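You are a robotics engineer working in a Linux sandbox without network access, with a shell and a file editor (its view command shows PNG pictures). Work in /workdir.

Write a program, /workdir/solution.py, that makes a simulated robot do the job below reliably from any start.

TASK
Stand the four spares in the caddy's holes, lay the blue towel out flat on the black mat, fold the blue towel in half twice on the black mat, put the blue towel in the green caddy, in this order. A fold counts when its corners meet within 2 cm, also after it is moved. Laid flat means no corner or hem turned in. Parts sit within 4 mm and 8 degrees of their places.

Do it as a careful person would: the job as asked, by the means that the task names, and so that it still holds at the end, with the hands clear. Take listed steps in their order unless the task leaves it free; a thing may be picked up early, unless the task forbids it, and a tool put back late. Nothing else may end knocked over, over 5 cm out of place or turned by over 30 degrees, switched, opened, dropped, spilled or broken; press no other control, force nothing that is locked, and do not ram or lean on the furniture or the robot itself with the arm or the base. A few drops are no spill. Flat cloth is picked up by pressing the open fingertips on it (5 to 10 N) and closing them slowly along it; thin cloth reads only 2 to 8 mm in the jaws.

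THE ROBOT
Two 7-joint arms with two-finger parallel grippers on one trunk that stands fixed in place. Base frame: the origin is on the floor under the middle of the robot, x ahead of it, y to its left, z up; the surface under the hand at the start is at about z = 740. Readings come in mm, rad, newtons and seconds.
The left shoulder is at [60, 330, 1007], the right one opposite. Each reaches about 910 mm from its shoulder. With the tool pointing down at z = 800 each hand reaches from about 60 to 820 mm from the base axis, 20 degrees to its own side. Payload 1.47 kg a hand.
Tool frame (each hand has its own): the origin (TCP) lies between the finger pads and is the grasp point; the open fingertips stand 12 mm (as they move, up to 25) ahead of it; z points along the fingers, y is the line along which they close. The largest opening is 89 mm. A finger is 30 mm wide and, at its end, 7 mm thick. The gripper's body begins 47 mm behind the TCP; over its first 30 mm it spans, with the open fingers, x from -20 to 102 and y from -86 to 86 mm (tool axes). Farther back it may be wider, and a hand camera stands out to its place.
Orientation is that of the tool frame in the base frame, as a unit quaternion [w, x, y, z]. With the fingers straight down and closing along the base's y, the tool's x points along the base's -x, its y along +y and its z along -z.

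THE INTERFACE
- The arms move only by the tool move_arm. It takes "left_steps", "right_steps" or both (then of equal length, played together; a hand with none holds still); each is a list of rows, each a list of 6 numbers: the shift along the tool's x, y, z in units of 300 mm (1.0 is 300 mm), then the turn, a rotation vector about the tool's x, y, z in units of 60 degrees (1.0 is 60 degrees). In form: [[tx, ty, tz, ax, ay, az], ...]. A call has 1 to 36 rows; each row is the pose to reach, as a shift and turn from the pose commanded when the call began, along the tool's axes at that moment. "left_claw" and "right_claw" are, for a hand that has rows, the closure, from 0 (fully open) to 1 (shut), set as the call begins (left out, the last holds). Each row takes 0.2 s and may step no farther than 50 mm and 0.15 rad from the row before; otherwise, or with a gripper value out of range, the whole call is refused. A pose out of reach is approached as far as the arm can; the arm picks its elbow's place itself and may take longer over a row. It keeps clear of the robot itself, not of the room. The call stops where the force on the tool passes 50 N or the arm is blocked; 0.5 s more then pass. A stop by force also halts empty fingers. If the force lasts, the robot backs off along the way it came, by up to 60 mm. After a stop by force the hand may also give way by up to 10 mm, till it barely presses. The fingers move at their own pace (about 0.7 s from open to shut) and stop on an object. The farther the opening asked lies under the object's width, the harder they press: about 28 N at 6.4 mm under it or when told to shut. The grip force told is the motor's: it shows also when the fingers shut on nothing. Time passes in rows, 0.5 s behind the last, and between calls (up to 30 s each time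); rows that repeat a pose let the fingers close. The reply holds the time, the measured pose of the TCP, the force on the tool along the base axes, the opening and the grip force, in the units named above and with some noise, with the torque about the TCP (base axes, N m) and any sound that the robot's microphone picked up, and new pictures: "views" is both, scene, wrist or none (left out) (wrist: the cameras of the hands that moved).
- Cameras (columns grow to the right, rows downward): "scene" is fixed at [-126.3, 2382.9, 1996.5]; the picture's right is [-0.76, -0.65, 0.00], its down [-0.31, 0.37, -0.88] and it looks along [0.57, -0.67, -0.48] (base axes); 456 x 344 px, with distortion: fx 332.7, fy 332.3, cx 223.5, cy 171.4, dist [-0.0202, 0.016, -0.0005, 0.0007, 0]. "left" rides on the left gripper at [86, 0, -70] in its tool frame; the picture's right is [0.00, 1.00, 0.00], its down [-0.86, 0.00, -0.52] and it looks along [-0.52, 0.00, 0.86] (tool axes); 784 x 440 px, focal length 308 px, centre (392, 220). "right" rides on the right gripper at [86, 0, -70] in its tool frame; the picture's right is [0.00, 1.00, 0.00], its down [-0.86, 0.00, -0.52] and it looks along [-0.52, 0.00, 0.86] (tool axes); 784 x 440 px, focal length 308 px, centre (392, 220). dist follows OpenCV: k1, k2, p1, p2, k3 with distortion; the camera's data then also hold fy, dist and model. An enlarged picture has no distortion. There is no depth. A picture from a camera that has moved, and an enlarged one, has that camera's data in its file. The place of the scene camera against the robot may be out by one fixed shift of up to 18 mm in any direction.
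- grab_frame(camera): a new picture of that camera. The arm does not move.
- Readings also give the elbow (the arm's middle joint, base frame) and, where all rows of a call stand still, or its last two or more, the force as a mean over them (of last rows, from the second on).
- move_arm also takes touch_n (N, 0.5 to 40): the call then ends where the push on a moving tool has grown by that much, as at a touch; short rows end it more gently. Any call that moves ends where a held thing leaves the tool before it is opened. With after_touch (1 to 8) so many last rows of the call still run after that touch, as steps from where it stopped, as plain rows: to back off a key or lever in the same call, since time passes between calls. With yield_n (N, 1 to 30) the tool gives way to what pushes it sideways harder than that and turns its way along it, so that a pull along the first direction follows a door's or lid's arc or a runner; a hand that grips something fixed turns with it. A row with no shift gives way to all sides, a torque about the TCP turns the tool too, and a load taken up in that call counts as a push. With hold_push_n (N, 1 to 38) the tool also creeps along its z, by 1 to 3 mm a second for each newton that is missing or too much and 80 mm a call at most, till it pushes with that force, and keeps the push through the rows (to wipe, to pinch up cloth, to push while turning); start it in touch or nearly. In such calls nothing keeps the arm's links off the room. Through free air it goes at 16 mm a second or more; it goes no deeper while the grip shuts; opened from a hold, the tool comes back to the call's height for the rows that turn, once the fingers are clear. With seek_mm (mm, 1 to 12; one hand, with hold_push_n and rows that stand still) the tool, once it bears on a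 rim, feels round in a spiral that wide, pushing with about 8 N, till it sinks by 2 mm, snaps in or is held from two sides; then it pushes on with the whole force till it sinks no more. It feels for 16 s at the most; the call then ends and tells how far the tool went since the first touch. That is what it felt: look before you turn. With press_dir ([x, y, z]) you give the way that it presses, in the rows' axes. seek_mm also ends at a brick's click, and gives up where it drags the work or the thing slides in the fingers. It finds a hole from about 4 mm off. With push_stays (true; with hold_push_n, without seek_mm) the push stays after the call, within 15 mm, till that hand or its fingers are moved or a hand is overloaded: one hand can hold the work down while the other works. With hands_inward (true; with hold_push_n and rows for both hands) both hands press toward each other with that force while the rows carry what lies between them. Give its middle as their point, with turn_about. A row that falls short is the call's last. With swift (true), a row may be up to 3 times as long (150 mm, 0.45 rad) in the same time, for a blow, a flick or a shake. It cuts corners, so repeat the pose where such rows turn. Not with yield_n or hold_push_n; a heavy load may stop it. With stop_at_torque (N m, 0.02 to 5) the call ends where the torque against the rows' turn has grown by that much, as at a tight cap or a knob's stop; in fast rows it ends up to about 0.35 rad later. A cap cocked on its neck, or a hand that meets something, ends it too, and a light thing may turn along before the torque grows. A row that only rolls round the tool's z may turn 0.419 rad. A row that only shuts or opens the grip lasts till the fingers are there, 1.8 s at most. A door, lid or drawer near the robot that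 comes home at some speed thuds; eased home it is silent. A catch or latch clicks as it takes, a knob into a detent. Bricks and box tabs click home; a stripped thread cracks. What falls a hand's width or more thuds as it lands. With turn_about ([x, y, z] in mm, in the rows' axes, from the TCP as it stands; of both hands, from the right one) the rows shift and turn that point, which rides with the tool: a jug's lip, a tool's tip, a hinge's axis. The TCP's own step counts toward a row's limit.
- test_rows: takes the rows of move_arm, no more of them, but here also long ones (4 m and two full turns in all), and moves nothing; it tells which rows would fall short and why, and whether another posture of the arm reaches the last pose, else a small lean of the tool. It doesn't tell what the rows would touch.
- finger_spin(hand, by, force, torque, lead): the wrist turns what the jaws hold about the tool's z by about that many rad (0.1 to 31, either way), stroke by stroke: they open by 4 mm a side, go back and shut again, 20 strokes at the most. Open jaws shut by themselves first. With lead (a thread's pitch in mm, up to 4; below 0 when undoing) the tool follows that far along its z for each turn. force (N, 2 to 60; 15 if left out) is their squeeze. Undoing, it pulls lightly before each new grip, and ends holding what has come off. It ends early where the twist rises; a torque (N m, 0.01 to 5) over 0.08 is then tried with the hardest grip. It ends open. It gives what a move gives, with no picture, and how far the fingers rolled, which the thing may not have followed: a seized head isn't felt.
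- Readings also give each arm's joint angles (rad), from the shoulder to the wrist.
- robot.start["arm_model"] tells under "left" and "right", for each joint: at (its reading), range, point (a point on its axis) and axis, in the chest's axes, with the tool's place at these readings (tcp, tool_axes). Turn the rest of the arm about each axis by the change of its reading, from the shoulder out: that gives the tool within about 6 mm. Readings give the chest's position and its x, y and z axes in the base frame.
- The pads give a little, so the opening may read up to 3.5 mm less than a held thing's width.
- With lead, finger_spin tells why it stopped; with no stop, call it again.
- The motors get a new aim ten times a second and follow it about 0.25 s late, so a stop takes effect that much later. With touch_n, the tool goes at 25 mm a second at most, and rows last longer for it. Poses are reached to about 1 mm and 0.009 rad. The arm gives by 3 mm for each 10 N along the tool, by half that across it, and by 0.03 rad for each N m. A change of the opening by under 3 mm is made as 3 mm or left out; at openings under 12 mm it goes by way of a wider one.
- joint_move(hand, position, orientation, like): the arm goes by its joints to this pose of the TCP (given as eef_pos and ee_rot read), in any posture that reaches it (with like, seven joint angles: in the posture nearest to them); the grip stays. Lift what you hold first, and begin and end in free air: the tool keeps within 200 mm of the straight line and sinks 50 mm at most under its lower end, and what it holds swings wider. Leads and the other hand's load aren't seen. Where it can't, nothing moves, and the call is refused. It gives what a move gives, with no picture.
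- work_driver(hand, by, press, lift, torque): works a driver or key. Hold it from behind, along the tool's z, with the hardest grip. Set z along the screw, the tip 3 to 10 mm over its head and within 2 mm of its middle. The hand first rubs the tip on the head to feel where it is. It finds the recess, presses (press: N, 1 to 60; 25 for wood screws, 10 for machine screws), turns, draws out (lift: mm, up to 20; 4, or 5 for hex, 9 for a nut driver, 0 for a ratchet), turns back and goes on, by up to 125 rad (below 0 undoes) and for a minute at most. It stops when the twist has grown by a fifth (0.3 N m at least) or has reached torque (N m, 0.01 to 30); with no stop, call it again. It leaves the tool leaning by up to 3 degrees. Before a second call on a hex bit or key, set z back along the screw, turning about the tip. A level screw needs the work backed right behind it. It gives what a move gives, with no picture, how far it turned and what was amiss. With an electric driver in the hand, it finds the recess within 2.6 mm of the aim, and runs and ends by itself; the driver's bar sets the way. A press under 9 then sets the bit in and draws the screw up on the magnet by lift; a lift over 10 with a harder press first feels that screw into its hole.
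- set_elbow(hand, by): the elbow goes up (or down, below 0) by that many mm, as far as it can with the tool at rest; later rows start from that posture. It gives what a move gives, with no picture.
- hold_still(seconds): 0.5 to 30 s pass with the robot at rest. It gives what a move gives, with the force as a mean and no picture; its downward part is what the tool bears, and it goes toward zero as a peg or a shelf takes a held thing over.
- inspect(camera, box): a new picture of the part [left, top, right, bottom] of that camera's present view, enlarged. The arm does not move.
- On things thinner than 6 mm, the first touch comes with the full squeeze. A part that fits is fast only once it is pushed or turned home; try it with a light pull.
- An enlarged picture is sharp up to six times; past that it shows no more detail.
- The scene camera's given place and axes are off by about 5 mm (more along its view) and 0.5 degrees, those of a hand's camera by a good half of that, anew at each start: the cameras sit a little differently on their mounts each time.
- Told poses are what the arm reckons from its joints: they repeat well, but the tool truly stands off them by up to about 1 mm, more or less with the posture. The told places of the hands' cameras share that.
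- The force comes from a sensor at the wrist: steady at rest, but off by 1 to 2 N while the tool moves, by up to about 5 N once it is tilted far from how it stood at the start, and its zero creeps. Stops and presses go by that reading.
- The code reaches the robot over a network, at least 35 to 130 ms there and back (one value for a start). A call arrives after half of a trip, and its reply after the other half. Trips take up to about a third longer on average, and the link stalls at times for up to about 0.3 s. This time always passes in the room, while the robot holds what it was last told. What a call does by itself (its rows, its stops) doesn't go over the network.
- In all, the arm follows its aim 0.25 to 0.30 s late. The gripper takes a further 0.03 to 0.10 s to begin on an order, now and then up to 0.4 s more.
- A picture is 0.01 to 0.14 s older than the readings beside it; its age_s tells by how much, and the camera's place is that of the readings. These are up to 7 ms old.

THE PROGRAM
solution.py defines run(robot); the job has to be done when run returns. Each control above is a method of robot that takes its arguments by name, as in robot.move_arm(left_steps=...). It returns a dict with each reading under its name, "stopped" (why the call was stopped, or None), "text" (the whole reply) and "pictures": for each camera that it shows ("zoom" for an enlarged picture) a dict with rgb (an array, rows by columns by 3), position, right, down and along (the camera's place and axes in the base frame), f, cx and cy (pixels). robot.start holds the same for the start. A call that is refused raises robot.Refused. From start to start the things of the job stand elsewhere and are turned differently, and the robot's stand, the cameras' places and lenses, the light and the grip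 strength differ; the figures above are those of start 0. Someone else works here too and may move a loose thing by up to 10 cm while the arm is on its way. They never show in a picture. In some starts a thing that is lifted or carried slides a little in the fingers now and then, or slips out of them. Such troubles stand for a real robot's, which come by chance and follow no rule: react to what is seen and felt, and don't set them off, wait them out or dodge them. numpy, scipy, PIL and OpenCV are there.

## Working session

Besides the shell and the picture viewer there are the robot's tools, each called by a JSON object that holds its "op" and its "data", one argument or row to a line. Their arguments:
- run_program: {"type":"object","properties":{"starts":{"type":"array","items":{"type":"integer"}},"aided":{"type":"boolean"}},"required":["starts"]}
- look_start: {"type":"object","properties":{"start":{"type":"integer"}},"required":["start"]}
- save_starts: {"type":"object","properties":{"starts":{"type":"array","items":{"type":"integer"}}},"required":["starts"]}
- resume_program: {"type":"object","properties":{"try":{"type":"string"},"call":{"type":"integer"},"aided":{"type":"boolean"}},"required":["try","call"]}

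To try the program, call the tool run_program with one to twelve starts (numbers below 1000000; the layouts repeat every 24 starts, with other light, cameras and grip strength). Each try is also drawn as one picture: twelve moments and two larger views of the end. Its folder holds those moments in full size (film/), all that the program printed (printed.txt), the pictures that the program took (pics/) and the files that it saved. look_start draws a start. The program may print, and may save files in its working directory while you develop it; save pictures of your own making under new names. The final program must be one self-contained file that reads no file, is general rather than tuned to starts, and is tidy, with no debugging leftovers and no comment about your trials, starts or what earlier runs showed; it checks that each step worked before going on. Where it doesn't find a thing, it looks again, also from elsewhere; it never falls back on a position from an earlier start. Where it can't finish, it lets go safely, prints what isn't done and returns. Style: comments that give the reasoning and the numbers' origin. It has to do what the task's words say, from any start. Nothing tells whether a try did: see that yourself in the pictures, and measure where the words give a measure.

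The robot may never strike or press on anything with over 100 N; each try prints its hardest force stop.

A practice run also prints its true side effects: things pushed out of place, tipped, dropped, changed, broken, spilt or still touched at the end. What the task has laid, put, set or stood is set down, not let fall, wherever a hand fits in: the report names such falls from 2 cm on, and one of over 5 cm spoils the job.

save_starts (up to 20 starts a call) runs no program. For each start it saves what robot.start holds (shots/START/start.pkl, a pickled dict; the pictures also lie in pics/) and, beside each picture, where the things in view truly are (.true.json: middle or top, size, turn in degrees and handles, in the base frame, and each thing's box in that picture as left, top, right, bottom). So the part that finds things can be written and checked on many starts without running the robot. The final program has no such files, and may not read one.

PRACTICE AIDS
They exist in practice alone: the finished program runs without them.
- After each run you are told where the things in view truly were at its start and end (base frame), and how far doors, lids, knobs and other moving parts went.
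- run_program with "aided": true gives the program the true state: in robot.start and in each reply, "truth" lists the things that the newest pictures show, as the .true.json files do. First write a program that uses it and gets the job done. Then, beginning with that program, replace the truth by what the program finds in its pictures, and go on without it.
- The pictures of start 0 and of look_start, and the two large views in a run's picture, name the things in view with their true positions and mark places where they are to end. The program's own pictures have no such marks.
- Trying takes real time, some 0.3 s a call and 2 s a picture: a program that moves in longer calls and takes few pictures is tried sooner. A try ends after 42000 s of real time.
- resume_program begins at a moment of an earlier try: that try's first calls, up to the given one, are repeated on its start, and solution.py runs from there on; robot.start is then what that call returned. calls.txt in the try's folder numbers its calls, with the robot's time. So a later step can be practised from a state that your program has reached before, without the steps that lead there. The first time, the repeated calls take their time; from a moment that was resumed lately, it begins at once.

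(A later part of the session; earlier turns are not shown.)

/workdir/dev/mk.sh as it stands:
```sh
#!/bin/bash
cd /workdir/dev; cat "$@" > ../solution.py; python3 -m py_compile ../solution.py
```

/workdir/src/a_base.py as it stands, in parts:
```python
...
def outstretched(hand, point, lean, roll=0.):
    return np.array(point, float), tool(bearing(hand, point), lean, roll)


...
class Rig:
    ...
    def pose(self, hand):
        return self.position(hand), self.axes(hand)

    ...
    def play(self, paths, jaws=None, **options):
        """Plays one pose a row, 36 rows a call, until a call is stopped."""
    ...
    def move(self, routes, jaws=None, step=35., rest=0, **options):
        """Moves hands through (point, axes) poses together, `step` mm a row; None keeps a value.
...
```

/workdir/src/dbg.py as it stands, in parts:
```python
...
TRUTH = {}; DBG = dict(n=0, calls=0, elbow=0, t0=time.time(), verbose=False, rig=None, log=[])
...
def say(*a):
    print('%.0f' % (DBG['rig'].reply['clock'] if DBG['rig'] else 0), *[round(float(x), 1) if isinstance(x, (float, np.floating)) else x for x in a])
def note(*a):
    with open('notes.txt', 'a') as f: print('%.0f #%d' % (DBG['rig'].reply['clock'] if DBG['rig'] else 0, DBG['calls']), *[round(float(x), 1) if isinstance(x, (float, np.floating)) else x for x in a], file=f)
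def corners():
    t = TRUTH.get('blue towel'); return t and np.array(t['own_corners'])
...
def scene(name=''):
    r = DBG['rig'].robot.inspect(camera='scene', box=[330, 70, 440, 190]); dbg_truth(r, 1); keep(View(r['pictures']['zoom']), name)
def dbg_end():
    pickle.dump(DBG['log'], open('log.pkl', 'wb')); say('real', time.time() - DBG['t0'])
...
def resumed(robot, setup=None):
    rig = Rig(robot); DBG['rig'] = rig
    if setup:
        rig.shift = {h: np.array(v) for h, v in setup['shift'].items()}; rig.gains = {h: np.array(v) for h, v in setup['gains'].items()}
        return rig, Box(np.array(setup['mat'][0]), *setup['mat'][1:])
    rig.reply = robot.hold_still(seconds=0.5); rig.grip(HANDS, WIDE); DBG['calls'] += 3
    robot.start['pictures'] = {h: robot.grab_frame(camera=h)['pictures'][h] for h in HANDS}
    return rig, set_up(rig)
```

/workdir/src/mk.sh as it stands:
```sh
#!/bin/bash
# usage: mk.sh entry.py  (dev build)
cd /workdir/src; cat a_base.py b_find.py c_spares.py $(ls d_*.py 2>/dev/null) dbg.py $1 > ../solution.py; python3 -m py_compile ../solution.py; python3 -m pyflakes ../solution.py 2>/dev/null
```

View /tmp/a.png

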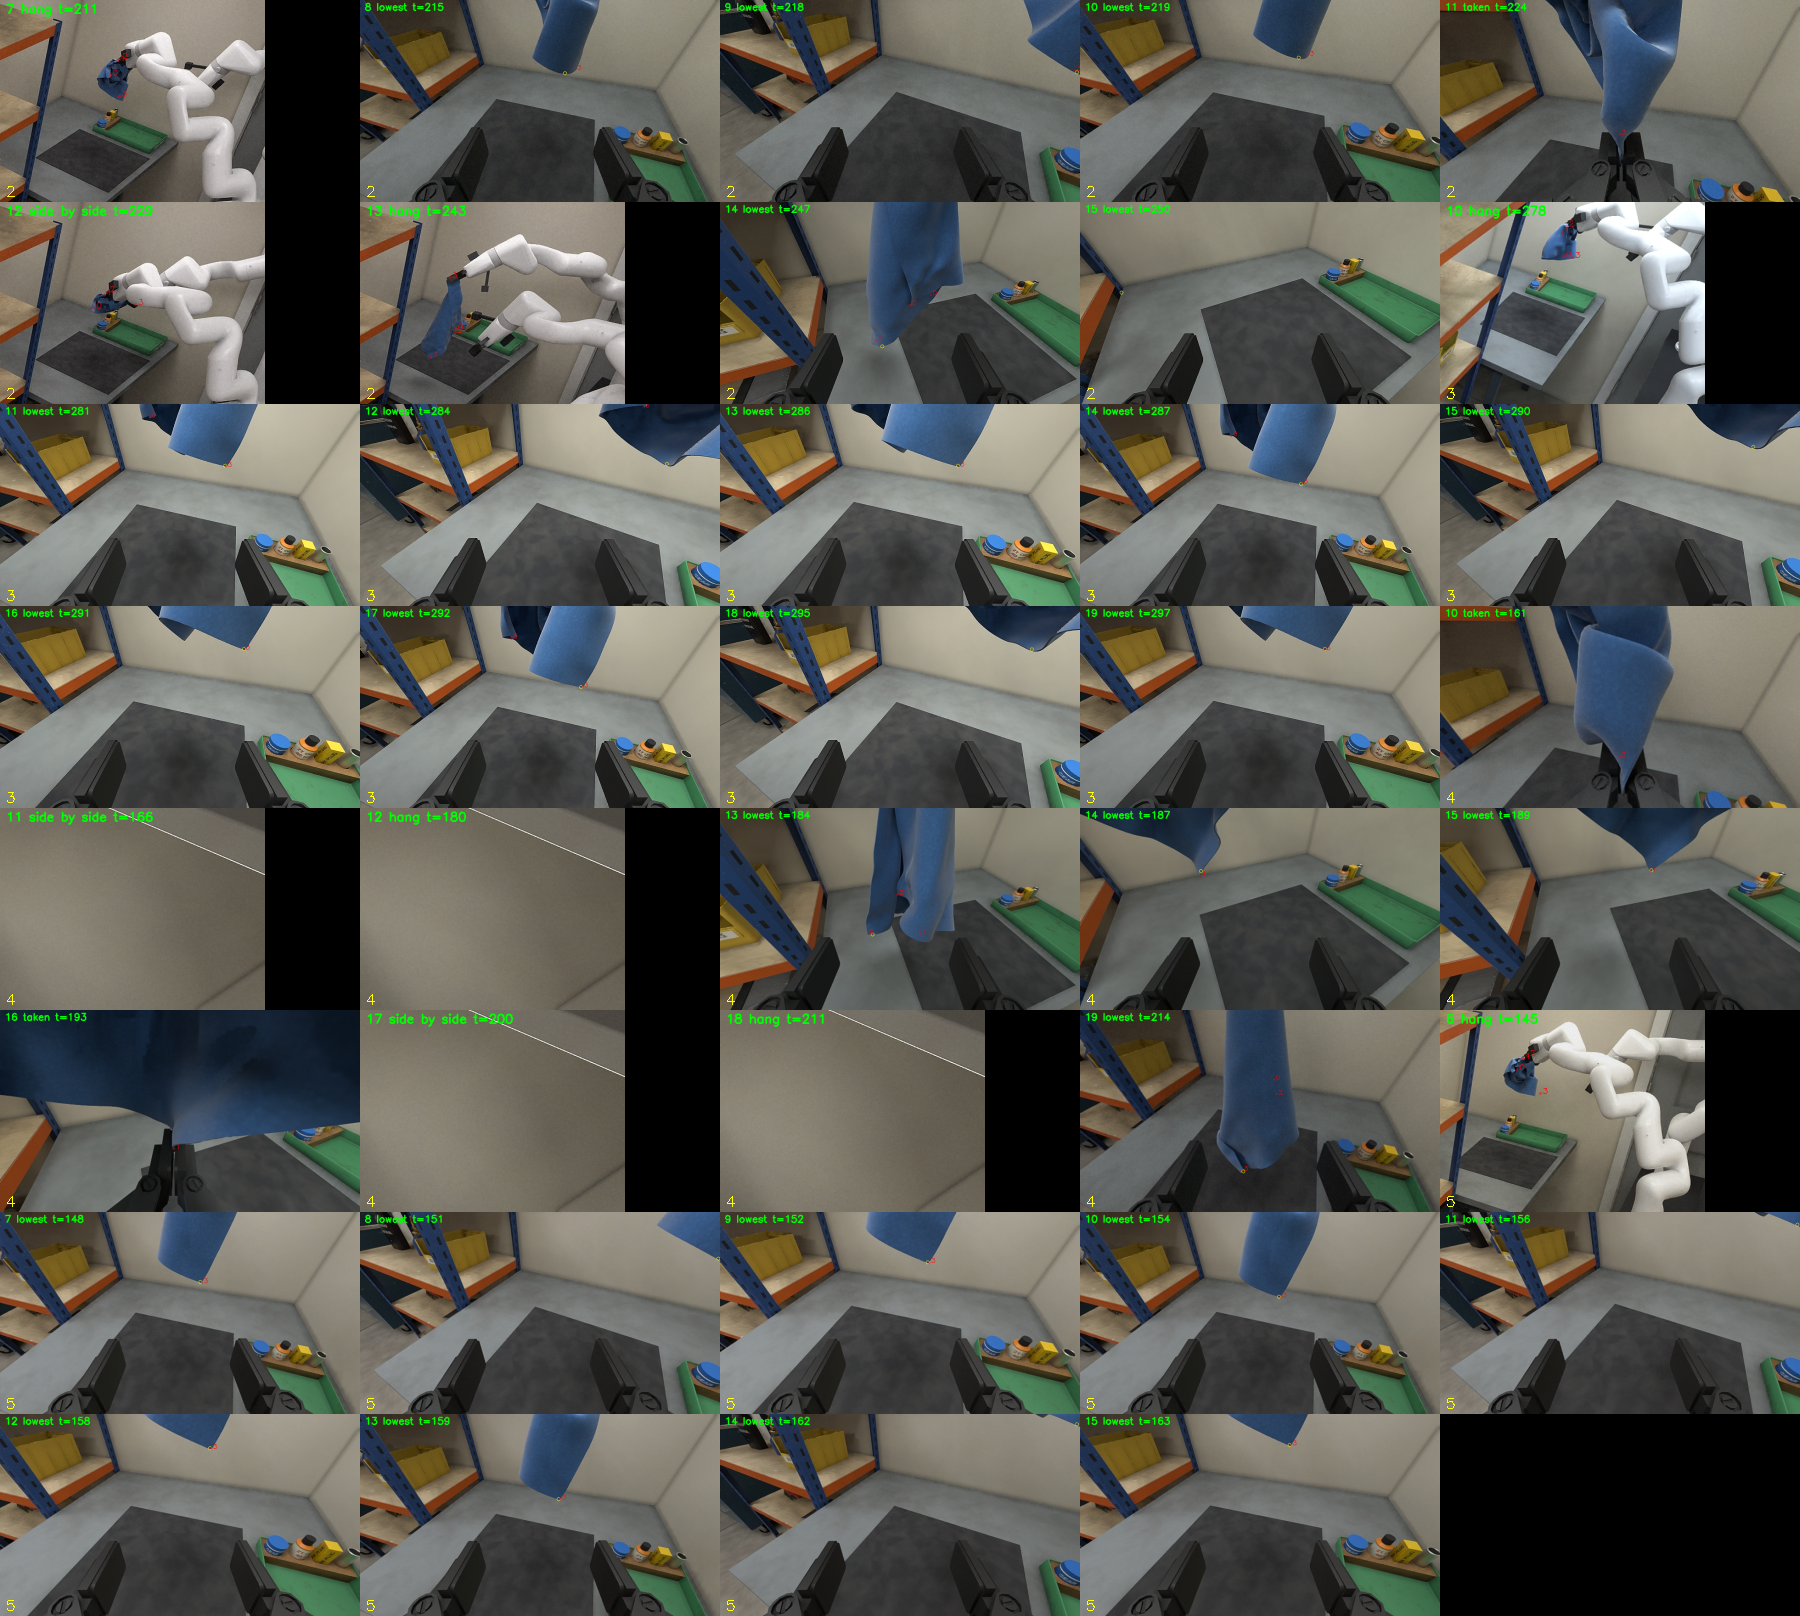

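```bash
cd /workdir/runs; sed -n 143,150p 051_start2/calls.txt; cd ../src; cat > res.sh <<'EOF'
#!/bin/bash
# res.sh RUN entry.py : dev build for resuming RUN (carries its calibration over)
cd /workdir/src; S=$(grep -h -m1 -o "SETUP .*" ../runs/$1/notes.txt | cut -c7-)
( echo "S0 = $S"; cat $2 ) > _entry.py; ./mk.sh _entry.py
EOF
chmod +x res.sh; python3 - <<'EOF'
s=open('dbg.py').read()
s=s.replace("    if setup:\n","    if setup:\n        note('SETUP', repr(setup))\n")
open('dbg.py','w').write(s)
EOF
cat > t5.py <<'EOF'
def run(robot):
    rig, mat = resumed(robot, S0); h='right'
    def rep(tag):
        rig.play({h:[rig.pose(h)]*4}); scene(tag); c=corners(); say(tag,(c[:,2].max()-c[:,2]).round(), TRUTH['blue towel'].get('lying_open'))
    def sh(vs):
        p,R=rig.pose(h); rig.play({h:[(p+np.array(v,float),R) for v in vs]},swift=True)
    rep('0')
    rig.move({h:outstretched(h,(640,0,1280),45,-150)}); rep('moved')
    sh([(0,0,z) for z in (-145,-145,0,0)*2]); rep('v145')
    sh([(0,y,0) for y in (100,100,0,0)*2]); rep('y100')
    sh([(0,0,z) for z in (-145,0)*4]); rep('v145 fast')
    sh([(-x,0,0) for x in (120,120,0,0)*2]); rep('x120')
    sh([(0,y,0) for y in (-70,70)*4+(0,)]); rep('y140 fast')
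    dbg_end()
EOF
./res.sh 051_start2 t5.py
```

```text
143 232.0 s move_arm
144 234.8 s joint_move
145 240.2 s move_arm
146 243.1 s move_arm
147 243.2 s inspect
148 245.0 s move_arm
149 247.1 s move_arm
150 247.2 s grab_frame
```

{"op": "resume_program", "data": {
  "try": "051_start2",
  "call": 146,
  "aided": true
}}

```text
start 2: the program ran to its end; ended at 272 s after 20 calls; force stops 0; side effects: shop towel is still touched; picture: runs/052_start2/film.png
truly, at the start (base frame, mm): grease pot middle [667.0, 8.0, 770.0], turned -114.0 degrees; oil phial middle [695.0, -90.0, 785.0], turned -99.0 degrees; plug carton middle [683.0, -198.0, 780.0], turned -113.0 degrees; tube spanner middle [627.0, -121.0, 778.0], turned -95.0 degrees; blue towel middle [727.0, 218.0, 759.0], its own corners [[699.0, 221.0, 741.0], [672.0, 152.0, 765.0], [665.0, 182.0, 772.0], [830.0, 277.0, 741.0]], 23% lying open; black mat top [690.0, -85.0, 743.0], turned -90.0 degrees; green caddy top [648.0, -405.0, 744.0], turned -90.0 degrees; green caddy middle [675.0, -405.0, 757.0], turned -90.0 degrees
truly, at the end (base frame, mm): grease pot middle [796.0, -341.0, 771.0], turned -124.0 degrees; oil phial middle [796.0, -391.0, 786.0], turned -109.0 degrees; plug carton middle [795.0, -434.0, 781.0], turned -90.0 degrees; tube spanner middle [796.0, -474.0, 779.0], turned -126.0 degrees; blue towel middle [621.0, 17.0, 1102.0], its own corners [[620.0, -2.0, 1019.0], [616.0, 58.0, 912.0], [617.0, 68.0, 1045.0], [664.0, 9.0, 1264.0]], 13% lying open; black mat top [690.0, -85.0, 743.0], turned -90.0 degrees; green caddy top [648.0, -405.0, 744.0], turned -90.0 degrees
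245 0 [236. 354. 228.   0.] None
248 moved [236. 349. 222.   0.] None
252 v145 [234. 350. 221.   0.] None
257 y100 [237. 344. 220.   0.] None
261 v145 fast [231. 342. 213.   0.] None
267 x120 [241. 355. 224.   0.] None
271 y140 fast [245. 352. 219.   0.] None
271 real 412.0
```

```bash
cd /workdir/dev; python3 - <<'EOF'
import cv2,numpy as np
ims=[cv2.imread('/workdir/runs/052_start2/top%03d.png'%i) for i in (1,3,7)]
print(ims[0].shape)
ims=[cv2.resize(i[:, :i.shape[1]*2//3],(420,680)) for i in ims]
a=cv2.imread('/workdir/runs/051_start2/top014.png')[:,200:600]; b=cv2.imread('/workdir/runs/051_start4/top013.png')[:,200:600]
cv2.imwrite('/tmp/a.png',np.hstack(ims+[cv2.resize(np.vstack([a,b]),(309,680))]))
EOF
grep -h "TOWEL" /workdir/runs/01[4-7]*/printed.txt | head -20
```

```text
(347, 456, 3)
   TOWEL 212.2 ([[717, 31, 850], [749, 155, 994], [801, -76, 856], [780, -137, 955]], 1027.0, 0.27)
   TOWEL 218.4 ([[671, 50, 745], [545, 153, 741], [709, -99, 750], [588, -124, 745]], 780.0, 0.5)
   TOWEL 218.4 ([[671, 50, 745], [545, 153, 741], [709, -99, 750], [588, -124, 745]], 780.0, 0.5)
   TOWEL 235.1 ([[622, 10, 1196], [658, 11, 1024], [666, -21, 921], [643, -25, 848]], 1196.0, 0.12)
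   TOWEL 235.1 ([[622, 10, 1196], [658, 11, 1024], [666, -21, 921], [643, -25, 848]], 1196.0, 0.12)
   TOWEL 237.5 ([[609, -105, 1112], [652, -129, 940], [581, -165, 792], [580, -152, 764]], 1112.0, 0.11)
   TOWEL 243.6 ([[652, 284, 786], [657, 232, 743], [621, -11, 755], [621, -15, 746]], 786.0, 0.4)
   TOWEL 243.6 ([[652, 284, 786], [657, 232, 743], [621, -11, 755], [621, -15, 746]], 786.0, 0.4)
   TOWEL 240.1 ([[645, 51, 1218], [675, 64, 1047], [690, 38, 944], [669, 34, 871]], 1218.0, 0.11)
   TOWEL 243.1 ([[630, 40, 1212], [685, 55, 1055], [685, 20, 949], [664, 28, 877]], 1212.0, 0.11)
   TOWEL 246.2 ([[617, 45, 1202], [690, 31, 1066], [677, -4, 957], [663, 14, 888]], 1208.0, 0.11)
   TOWEL 249.8 ([[617, 45, 1202], [719, 77, 1051], [590, 41, 836], [630, 55, 888]], 1207.0, 0.11)
   TOWEL 254.0 ([[617, 45, 1202], [638, 3, 1015], [601, 5, 815], [659, 7, 892]], 1208.0, 0.09)
   TOWEL 260.2 ([[621, 60, 1284], [645, 46, 1068], [585, 59, 870], [639, 72, 946]], 1284.0, 0.1)
   TOWEL 264.0 ([[622, 60, 1283], [643, 43, 1068], [585, 48, 870], [642, 65, 946]], 1283.0, 0.1)
   TOWEL 267.8 ([[621, 59, 1283], [638, 48, 1066], [589, 60, 871], [635, 74, 944]], 1283.0, 0.1)
   TOWEL 270.4 ([[633, 52, 1238], [658, 31, 1011], [584, 12, 816], [630, 37, 891]], 1238.0, 0.1)
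   TOWEL 273.1 ([[631, 67, 1233], [653, 60, 1013], [634, -7, 821], [635, 46, 894]], 1233.0, 0.11)
```

View /tmp/a.png

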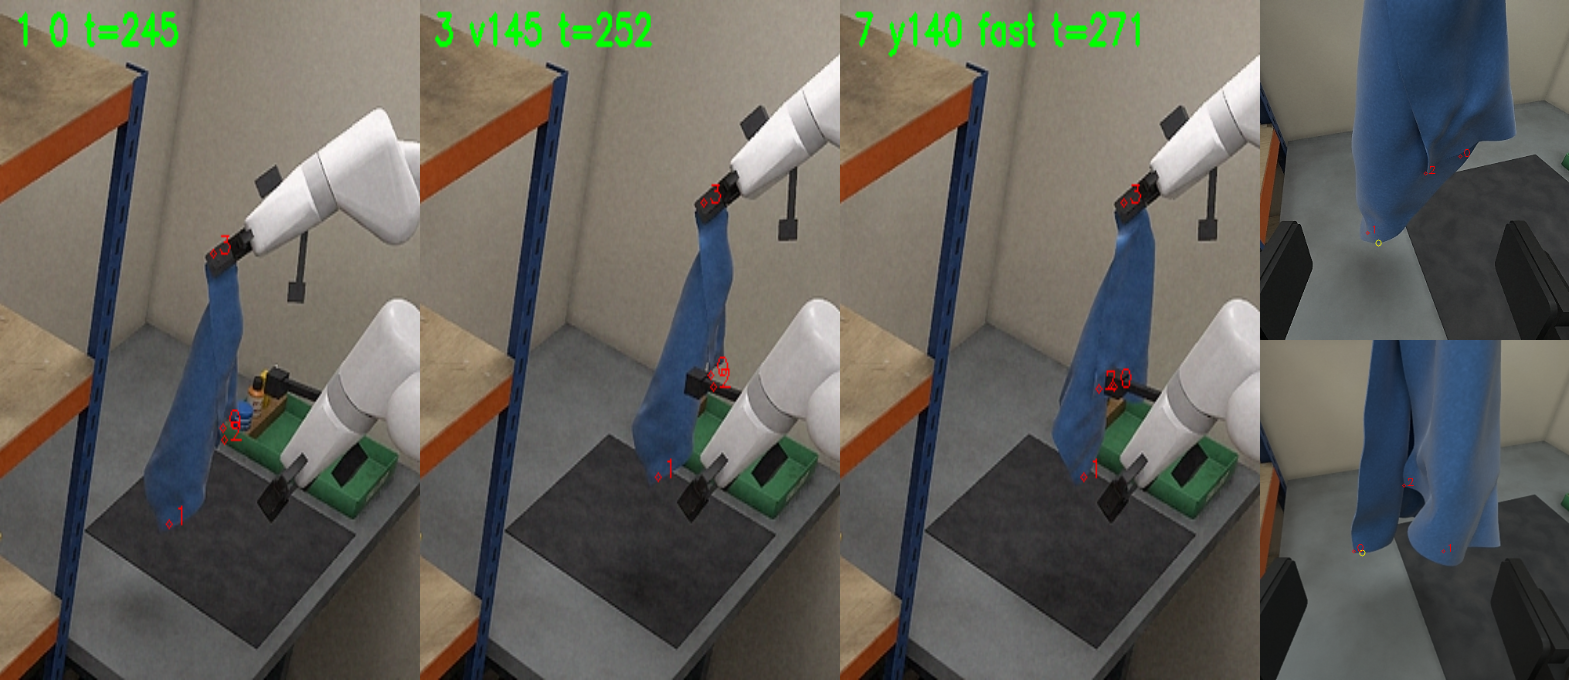

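```bash
cd /workdir/src; ls -la; wc -l *.py; cat mk.sh res.sh; cat a_base.py
```

```text
total 108
drwxr-xr-x 2 agent agent  4096 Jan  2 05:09 .
drwxr-xr-x 9 agent agent  4096 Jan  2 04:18 ..
-rw-r--r-- 1 agent agent   989 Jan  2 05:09 _entry.py
-rw-r--r-- 1 agent agent 19106 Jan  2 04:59 a_base.py
-rw-r--r-- 1 agent agent  8379 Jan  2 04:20 b_find.py
-rw-r--r-- 1 agent agent 11821 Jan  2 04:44 c_spares.py
-rw-r--r-- 1 agent agent  3513 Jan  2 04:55 d_1see.py
-rw-r--r-- 1 agent agent  9827 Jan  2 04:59 d_2spread.py
-rw-r--r-- 1 agent agent  4736 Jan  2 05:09 dbg.py
-rwxr-xr-x 1 agent agent   240 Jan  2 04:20 mk.sh
-rwxr-xr-x 1 agent agent   232 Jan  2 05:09 res.sh
-rw-r--r-- 1 agent agent  1215 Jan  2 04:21 t1.py
-rw-r--r-- 1 agent agent   139 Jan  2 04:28 t2.py
-rw-r--r-- 1 agent agent   235 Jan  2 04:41 t3.py
-rw-r--r-- 1 agent agent   138 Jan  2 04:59 t4.py
-rw-r--r-- 1 agent agent   709 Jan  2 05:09 t5.py
   15 _entry.py
  416 a_base.py
  172 b_find.py
  252 c_spares.py
   65 d_1see.py
  213 d_2spread.py
   51 dbg.py
   19 t1.py
    6 t2.py
    9 t3.py
    5 t4.py
   14 t5.py
 1237 total
#!/bin/bash
# usage: mk.sh entry.py  (dev build)
cd /workdir/src; cat a_base.py b_find.py c_spares.py $(ls d_*.py 2>/dev/null) dbg.py $1 > ../solution.py; python3 -m py_compile ../solution.py; python3 -m pyflakes ../solution.py 2>/dev/null
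#!/bin/bash
# res.sh RUN entry.py : dev build for resuming RUN (carries its calibration over)
cd /workdir/src; S=$(grep -h -m1 -o "SETUP .*" ../runs/$1/notes.txt | cut -c7-)
( echo "S0 = $S"; cat $2 ) > _entry.py; ./mk.sh _entry.py
"""Stand four spares in a caddy, then spread a towel, fold it twice and lay it in the caddy.

Lengths are in mm and angles in degrees, in the base frame. All places come from the hand cameras;
the scene camera is too far off to be of use. Only the things' sizes and colours are given here.
"""
from collections import namedtuple

import cv2
import numpy as np
from scipy.ndimage import gaussian_filter1d, map_coordinates, maximum_filter1d
from scipy.optimize import least_squares
from scipy.spatial.transform import Rotation

UP = np.array([0., 0., 1.])
HANDS = ('left', 'right')
OTHER = {'left': 'right', 'right': 'left'}
SIDE = {'left': 1, 'right': -1}
SHOULDER = {hand: np.array([60., 330. * SIDE[hand]]) for hand in HANDS}
WIDE = 88.8                              # the full opening, as it reads
CAMERA = np.array([86., 0., -70.])       # a hand camera in its tool's frame
FINGERTIP = (((15, 47.5, 10.1), (15, 50.5, 10.1)),      # an open finger's outline, in the tool's frame:
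             ((15, 52.4, 8), (15, 52.4, -3)),           # its front edge, its back, the end of its pad
             ((-8, 45.4, 11.5), (10, 45.4, 11.5)))
LOOK_DOWN = 31                           # with this lean of the tool its camera looks straight down
ELBOW_LIMIT = -378                       # the wall is at y = -545, and the elbow's housing is bulky

MAT = 743.                               # the told table height and 3 mm of mat
CADDY_FLOOR, BLOCK_TOP, CADDY_RIM = MAT + 1, MAT + 29, MAT + 31

# Hue from, hue to, least saturation, after white balance. Glare pales the pot's lid and the
# carton's top, so their limits are low; wood (0.5) differs from the phial (0.75) in saturation.
COLOURS = {'blue': (195, 235, 0.22), 'towel': (195, 235, 0.3), 'green': (100, 165, 0.25), 'yellow': (41, 66, 0.42),
           'orange': (12, 37, 0.66), 'wood': (20, 42, 0.36)}


class Setback(Exception):
    """A step has not worked out."""


# ---------------------------------------------------------------------------------- geometry

def unit(vector):
    return np.asarray(vector, float) / np.linalg.norm(vector)


def distance(a, b):
    return float(np.linalg.norm(np.subtract(a, b)))


def wrap(angle, period=360):
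    """The equal angle nearest to zero."""
    return (angle + period / 2) % period - period / 2


def toward(heading):
    """The level unit vector with this heading."""
    return np.array([np.cos(np.radians(heading)), np.sin(np.radians(heading)), 0.])


def heading_of(vector):
    return float(np.degrees(np.arctan2(vector[1], vector[0])))


def at_height(point, z):
    return np.array([point[0], point[1], z], float)


def turn(axis, angle):
    return Rotation.from_rotvec(np.radians(angle) * np.asarray(axis, float)).as_matrix()


def turn_between(first, second):
    """The rotation vector (rad) from one orientation to another, in the first one's axes."""
    return Rotation.from_matrix(first.T @ second).as_rotvec()


def tool(heading=0., lean=0., roll=0.):
    """The orientation with the fingers leaning from straight down toward the heading.

    At roll 0 the camera is on the upper, far side and the jaws close across the heading.
    """
    return turn(UP, heading) @ turn([0, -1, 0], lean) @ np.diag([1., -1., -1.]) @ turn(UP, roll)


def bearing(hand, point):
    """The heading from a hand's shoulder to a point. Leaning this way is easiest on the wrist."""
    return heading_of(np.asarray(point[:2]) - SHOULDER[hand])


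def outstretched(hand, point, lean, roll=0.):
    return np.array(point, float), tool(bearing(hand, point), lean, roll)


def looking(eye, axes=tool(0, LOOK_DOWN)):
    """The tool's pose that puts its camera at the eye."""
    return np.asarray(eye, float) - axes @ CAMERA, axes


def finger_length(opening):
    """How far the fingertips stand ahead of the TCP: 12 mm when open, 24 when shut.

    The fingers swing on links of 55 mm whose pivots lie 8.9 mm off the middle.
    """
    return np.sqrt(55 ** 2 - (opening / 2 - 8.9) ** 2) - 30.04


def meeting_point(lines):
    """The point nearest to all (origin, direction) lines, and its greatest distance from them."""
    across = [np.eye(3) - np.outer(way, way) for _, way in lines]
    point = np.linalg.solve(sum(across), sum(a @ origin for a, (origin, _) in zip(across, lines)))
    return point, max(np.linalg.norm(np.cross(point - origin, way)) for origin, way in lines)


def circle(radius, count=32, phase=0.):
    angles = np.radians(phase + np.arange(count) * 360 / count)
    return radius * np.c_[np.cos(angles), np.sin(angles)]


# ---------------------------------------------------------------------------------- pictures

def sample(image, pixels):
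    """Interpolated values of a one-channel image; a pixel's middle lies at +0.5."""
    return map_coordinates(image, [pixels[..., 1] - .5, pixels[..., 0] - .5], order=1, mode='nearest')


def patches(mask, least=1):
    """The outer contours of a mask's patches, largest first, in pixel coordinates."""
    contours = cv2.findContours(mask.astype(np.uint8), cv2.RETR_EXTERNAL, cv2.CHAIN_APPROX_NONE)[0]
    contours = sorted(contours, key=cv2.contourArea, reverse=True)
    return [c[:, 0] + .5 for c in contours if cv2.contourArea(c) >= least]


def opened(mask, size=3):
    return cv2.morphologyEx(mask.astype(np.uint8), cv2.MORPH_OPEN, np.ones((size, size)))


def area_of(polygon):
    return cv2.contourArea(np.float32(polygon[:, :2]))


class Box(namedtuple('Box', 'centre heading length width')):
    """A level rectangle; its length lies along the heading."""

    @classmethod
    def around(cls, points, near=0.):
        """The smallest one that holds the points, with the heading nearest to `near`."""
        centre, sides, angle = cv2.minAreaRect(np.float32(np.asarray(points)[:, :2]))
        heading = near + wrap(angle - near, 90)
        if round((heading - angle) / 90) % 2:
            sides = sides[::-1]
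        return cls(at_height(centre, MAT), heading, *sides)

    def point(self, ahead=0., left=0., z=MAT):
        return at_height(self.centre + ahead * toward(self.heading) + left * toward(self.heading + 90), z)

    def local(self, points):
        """Ahead and to the left of the middle."""
        return (np.asarray(points)[..., :2] - self.centre[:2]) @ turn(UP, self.heading)[:2, :2]

    def holds(self, points, margin=0.):
        return (np.abs(self.local(points)) <= np.array([self.length, self.width]) / 2 + margin).all(-1)


class View:
    """A hand camera's picture, corrected for the camera's seat and its colour cast."""

    def __init__(self, picture, shift=np.zeros(3), gains=1.):
        self.axes = np.array([picture[key] for key in ('right', 'down', 'along')], float).T
        self.eye = np.array(picture['position'], float) + self.axes @ shift
        self.focal = picture['f']
        self.middle = np.array([picture['cx'], picture['cy']], float)
        self.rgb = np.float32(picture['rgb'] * gains)
        smooth = cv2.GaussianBlur(self.rgb, (0, 0), 0.7)
        self.grey = smooth.mean(2)
        self.hue, self.saturation, self.value = cv2.split(cv2.cvtColor(smooth, cv2.COLOR_RGB2HSV))

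    def pixels(self, points):
        local = (np.asarray(points, float) - self.eye) @ self.axes
        return self.middle + self.focal * local[..., :2] / np.maximum(local[..., 2:], 1)

    def rays(self, pixels):
        flat = (np.asarray(pixels, float) - self.middle) / self.focal
        rays = np.concatenate([flat, np.ones_like(flat[..., :1])], -1) @ self.axes.T
        return rays / np.linalg.norm(rays, axis=-1, keepdims=True)

    def on_level(self, pixels, z):
        rays = self.rays(pixels)
        return self.eye + rays * (z - self.eye[2]) / np.minimum(rays[..., 2:], -0.01)

    def mask(self, colour):
        first, last, least = COLOURS[colour]
        return (self.hue > first) & (self.hue < last) & (self.saturation > least) & (self.value > 25)

    def inside(self, pixels, margin=2):
        return ((pixels > margin) & (pixels < np.array(self.grey.shape[::-1]) - margin)).all(-1)


# ---------------------------------------------------------------------------------- the robot

class Arm:
    """One arm's kinematics, to foresee where its elbow will go."""

    def __init__(self, model, chest):
        self.zero = np.array(model['at'])
        self.limits = np.array(model['range']).T
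        self.pivots = np.array(model['point']) + chest
        self.hinges = np.array([unit(axis) for axis in model['axis']])
        self.tcp = np.array(model['tcp']) + chest
        self.tool_axes = Rotation.from_matrix(np.array(model['tool_axes']).T).as_matrix()

    def forward(self, joints):
        """The tool's pose, and each joint's pivot and axis."""
        turns = Rotation.from_rotvec(self.hinges * (joints - self.zero)[:, None]).as_matrix()
        axes, shift, pivots, hinges = np.eye(3), np.zeros(3), [], []
        for pivot, hinge, joint in zip(self.pivots, self.hinges, turns):
            pivots.append(axes @ pivot + shift)
            hinges.append(axes @ hinge)
            axes, shift = axes @ joint, shift + axes @ (pivot - joint @ pivot)
        return axes @ self.tcp + shift, axes @ self.tool_axes, np.array(pivots), np.array(hinges)

    def reach(self, joints, pose, elbow_y=None, locked=()):
        """The joints that give the pose with the least change, as rows do, and the elbow's y.

        With elbow_y the one joint to spare is used to bring the elbow there.
        """
        for _ in range(40):
            point, axes, pivots, hinges = self.forward(joints)
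            error = np.r_[pose[0] - point, 200 * axes @ turn_between(axes, pose[1])]    # 200 mm a radian
            slopes = np.vstack([np.cross(hinges, point - pivots).T, 200 * hinges.T])
            slopes[:, list(locked)] = 0
            if elbow_y is not None:
                error = np.r_[error, 0.2 * (elbow_y - pivots[3, 1])]
                slopes = np.vstack([slopes, 0.2 * np.cross(hinges, pivots[3] - pivots)[:, 1] * (np.arange(7) < 3)])
            if np.linalg.norm(error) < 0.3:
                break
            change = slopes.T @ np.linalg.solve(slopes @ slopes.T + 100 * np.eye(len(error)), error)
            joints = np.clip(joints + change * min(1, 0.3 / np.abs(change).max()), *self.limits)
        return joints, pivots[3, 1]

    def neutral(self, pose):
        """The joints that give the pose with the elbow on top and the forearm least twisted."""
        joints = np.array([0., 0., 0., 2., 0., 0.5, 0.])
        for locked in ((2, 4), (2,)):
            joints = self.reach(joints, pose, locked=locked)[0]
        return joints

    def outmost_elbow(self, joints, path):
        outmost = np.inf
        for pose in path:
            joints, elbow_y = self.reach(joints, pose)
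            outmost = min(outmost, elbow_y)
        return outmost


class Rig:
    """The robot, moved by poses in the base frame."""

    def __init__(self, robot):
        self.robot = robot
        self.reply = robot.start
        dbg_start(robot)  #DBG
        self.arms = {hand: Arm(robot.start['arm_model'][hand], np.array(robot.start['chest position'])) for hand in HANDS}
        self.shift = {hand: np.zeros(3) for hand in HANDS}
        self.gains = {hand: np.ones(3) for hand in HANDS}
        self.stopped = None

    def position(self, hand):
        return np.array(self.reply[hand + '_eef_pos'], float)

    def axes(self, hand):
        w, x, y, z = self.reply[hand + '_ee_rot']
        return Rotation.from_quat([x, y, z, w]).as_matrix()

    def pose(self, hand):
        return self.position(hand), self.axes(hand)

    def joints(self, hand):
        return np.array(self.reply[hand + '_joint angles'])

    def reaches(self, hand, pose):
        """Whether the arm gets there with its elbow still bent; at 0.7 rad it is nearly straight."""
        arm = self.arms[hand]
        joints = arm.neutral(pose)
        return distance(arm.forward(joints)[0], pose[0]) < 2 and joints[3] > 0.7

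    def opening(self, hand):
        return self.reply[hand + '_opening']

    def call(self, control, **arguments):
        try:
            self.reply = getattr(self.robot, control)(**arguments)
        except self.robot.Refused as refusal:
            raise Setback(f'{control} was refused: {refusal}')
        self.stopped = self.reply['stopped']
        dbg_call(self, control)  #DBG

    def view(self, hand):
        reply = self.robot.grab_frame(camera=hand)
        dbg_truth(reply, 1)  #DBG
        return View(reply['pictures'][hand], self.shift[hand], self.gains[hand])

    def play(self, paths, jaws=None, **options):
        """Plays one pose a row, 36 rows a call, until a call is stopped."""
        for first in range(0, len(next(iter(paths.values()))), 36):
            arguments = dict(options)
            for hand, path in paths.items():
                origin, axes = self.pose(hand)
                arguments[hand + '_steps'] = [
                    np.r_[axes.T @ (point - origin) / 300, np.degrees(turn_between(axes, goal)) / 60].tolist()
                    for point, goal in path[first:first + 36]]
                opening = jaws.get(hand) if isinstance(jaws, dict) else jaws
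                if opening is not None:
                    arguments[hand + '_claw'] = float(np.clip(1 - opening / WIDE, 0, 1))
            self.call('move_arm', **arguments)
            if self.stopped:
                break

    def move(self, routes, jaws=None, step=35., rest=0, **options):
        """Moves hands through (point, axes) poses together, `step` mm a row; None keeps a value.

        Without a touch guard or a push, a stop or a pose that is not reached is a setback.
        """
        routes = {hand: route if isinstance(route, list) else [route] for hand, route in routes.items()}
        paths = {hand: [self.pose(hand)] for hand in routes}
        for leg in range(max(map(len, routes.values()))):
            legs = {}
            for hand, route in routes.items():
                origin, axes = paths[hand][-1]
                point, goal = route[min(leg, len(route) - 1)]
                legs[hand] = (origin, axes, np.zeros(3) if point is None else point - origin,
                              np.zeros(3) if goal is None else turn_between(axes, goal))
            rows = int(max(max(np.linalg.norm(shift) / step, np.linalg.norm(spin) / 0.13)
                           for _, _, shift, spin in legs.values())) + 1
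            for hand, (origin, axes, shift, spin) in legs.items():
                paths[hand] += [(origin + shift * part, axes @ Rotation.from_rotvec(spin * part).as_matrix())
                                for part in np.arange(1, rows + 1) / rows]
        if 'right' in paths:
            self.keep_elbow_in(paths['right'])
        self.play({hand: path[1:] + path[-1:] * rest for hand, path in paths.items()}, jaws, **options)
        if not options:
            if self.stopped:
                raise Setback(f'a move was stopped ({self.stopped})')
            for hand, path in paths.items():
                if distance(self.position(hand), path[-1][0]) > 25:
                    raise Setback(f'the {hand} hand did not reach {path[-1][0].round()}')

    def keep_elbow_in(self, path):
        """Swings the right elbow inward first if the path would take it to the wall."""
        arm, joints = self.arms['right'], self.joints('right')
        pose = arm.forward(joints)[:2]
        now = self.reply['right_elbow'][1]
        if arm.outmost_elbow(joints, path) > min(ELBOW_LIMIT, now - 3):
            return
        postures = [joints]
        for inward in range(30, 211, 30):       # in small steps, as the tool strays between postures
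            postures.append(arm.reach(postures[-1], pose, now + inward)[0])
            if arm.outmost_elbow(postures[-1], path) > ELBOW_LIMIT + 15:
                note('swing', inward, now, self.position('right'), path[-1][0])  #DBG
                for posture in postures[1:]:
                    self.posture('right', path[0], posture)
                return
        raise Setback('the right elbow would meet the wall')

    def grip(self, hands, opening, **options):
        """Opens or shuts the jaws in place; such a row lasts till the fingers are there."""
        hands = [hands] if isinstance(hands, str) else hands
        self.play({hand: [self.pose(hand)] for hand in hands}, opening, **options)

    def rise(self, hands, by, jaws=None):
        hands = [hands] if isinstance(hands, str) else hands
        self.move({hand: (self.position(hand) + by * UP, None) for hand in hands}, jaws)

    def posture(self, hand, pose, like=None):
        """Goes to a pose by the joints.

        Rows let the elbow drift, and may turn the forearm over where the wrist gets straight.
        Not for poses with the wrist bent up: to those joint_move swings the elbow far out.
        """
        like = self.arms[hand].neutral(pose) if like is None else like
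        x, y, z, w = Rotation.from_matrix(pose[1]).as_quat().tolist()
        try:
            self.call('joint_move', hand=hand, position=pose[0].tolist(), orientation=[w, x, y, z], like=like.tolist())
        except Setback:
            note('REFUSED', hand, pose[0], like)  #DBG
            if distance(pose[0], self.position(hand)) < 3:
                raise
            self.move({hand: pose})
        if np.abs(like - self.joints(hand)).max() > 0.12: note('POSTURE', hand, pose[0], like.round(2).tolist(), self.joints(hand).round(2).tolist(), self.reply[hand + '_elbow'])  #DBG
        if self.stopped:
            raise Setback(f'the {hand} arm was stopped ({self.stopped})')

    def calibrate(self, hand, views):
        """Finds how a camera sits from where it sees the tips of the open fingers.

        The fingers are dark and ride with the camera, so they stay dark in the brightest of
        several pictures. What is left, a turn of about 0.3 degrees, is 0.5 mm at working range.
        """
        image = np.log(np.max([view.grey for view in views], 0) + 20)
        lean = np.radians(LOOK_DOWN)
        to_camera = np.array([[0, 1, 0], [-np.cos(lean), 0, -np.sin(lean)], [-np.sin(lean), 0, np.cos(lean)]])
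        shifts = np.stack(np.meshgrid(*[np.arange(-32, 32, 0.5)] * 2), -1).reshape(-1, 1, 2)
        lines = []
        for side in (1, -1):
            score = 0
            for ends in FINGERTIP:
                local = (np.linspace(*ends, 8) * [1, side, 1] - CAMERA) @ to_camera.T
                pixels = views[0].middle + views[0].focal * local[:, :2] / local[:, 2:]
                outward = side * unit(pixels[-1] - pixels[0])[::-1] * [1.5, -1.5]
                score = score + (sample(image, pixels + shifts + outward)
                                 - sample(image, pixels + shifts - outward)).mean(1).clip(0) ** 0.5
            tip = to_camera @ (np.mean(FINGERTIP[0], 0) * [1, side, 1] - CAMERA)
            seen = tip[:2] / tip[2] + shifts[score.argmax(), 0] / views[0].focal
            lines.append((tip, unit([*seen, 1])))
        shift, miss = meeting_point(lines)
        if miss < 1.5 and np.abs(shift).max() < 14:
            self.shift[hand] = shift
```

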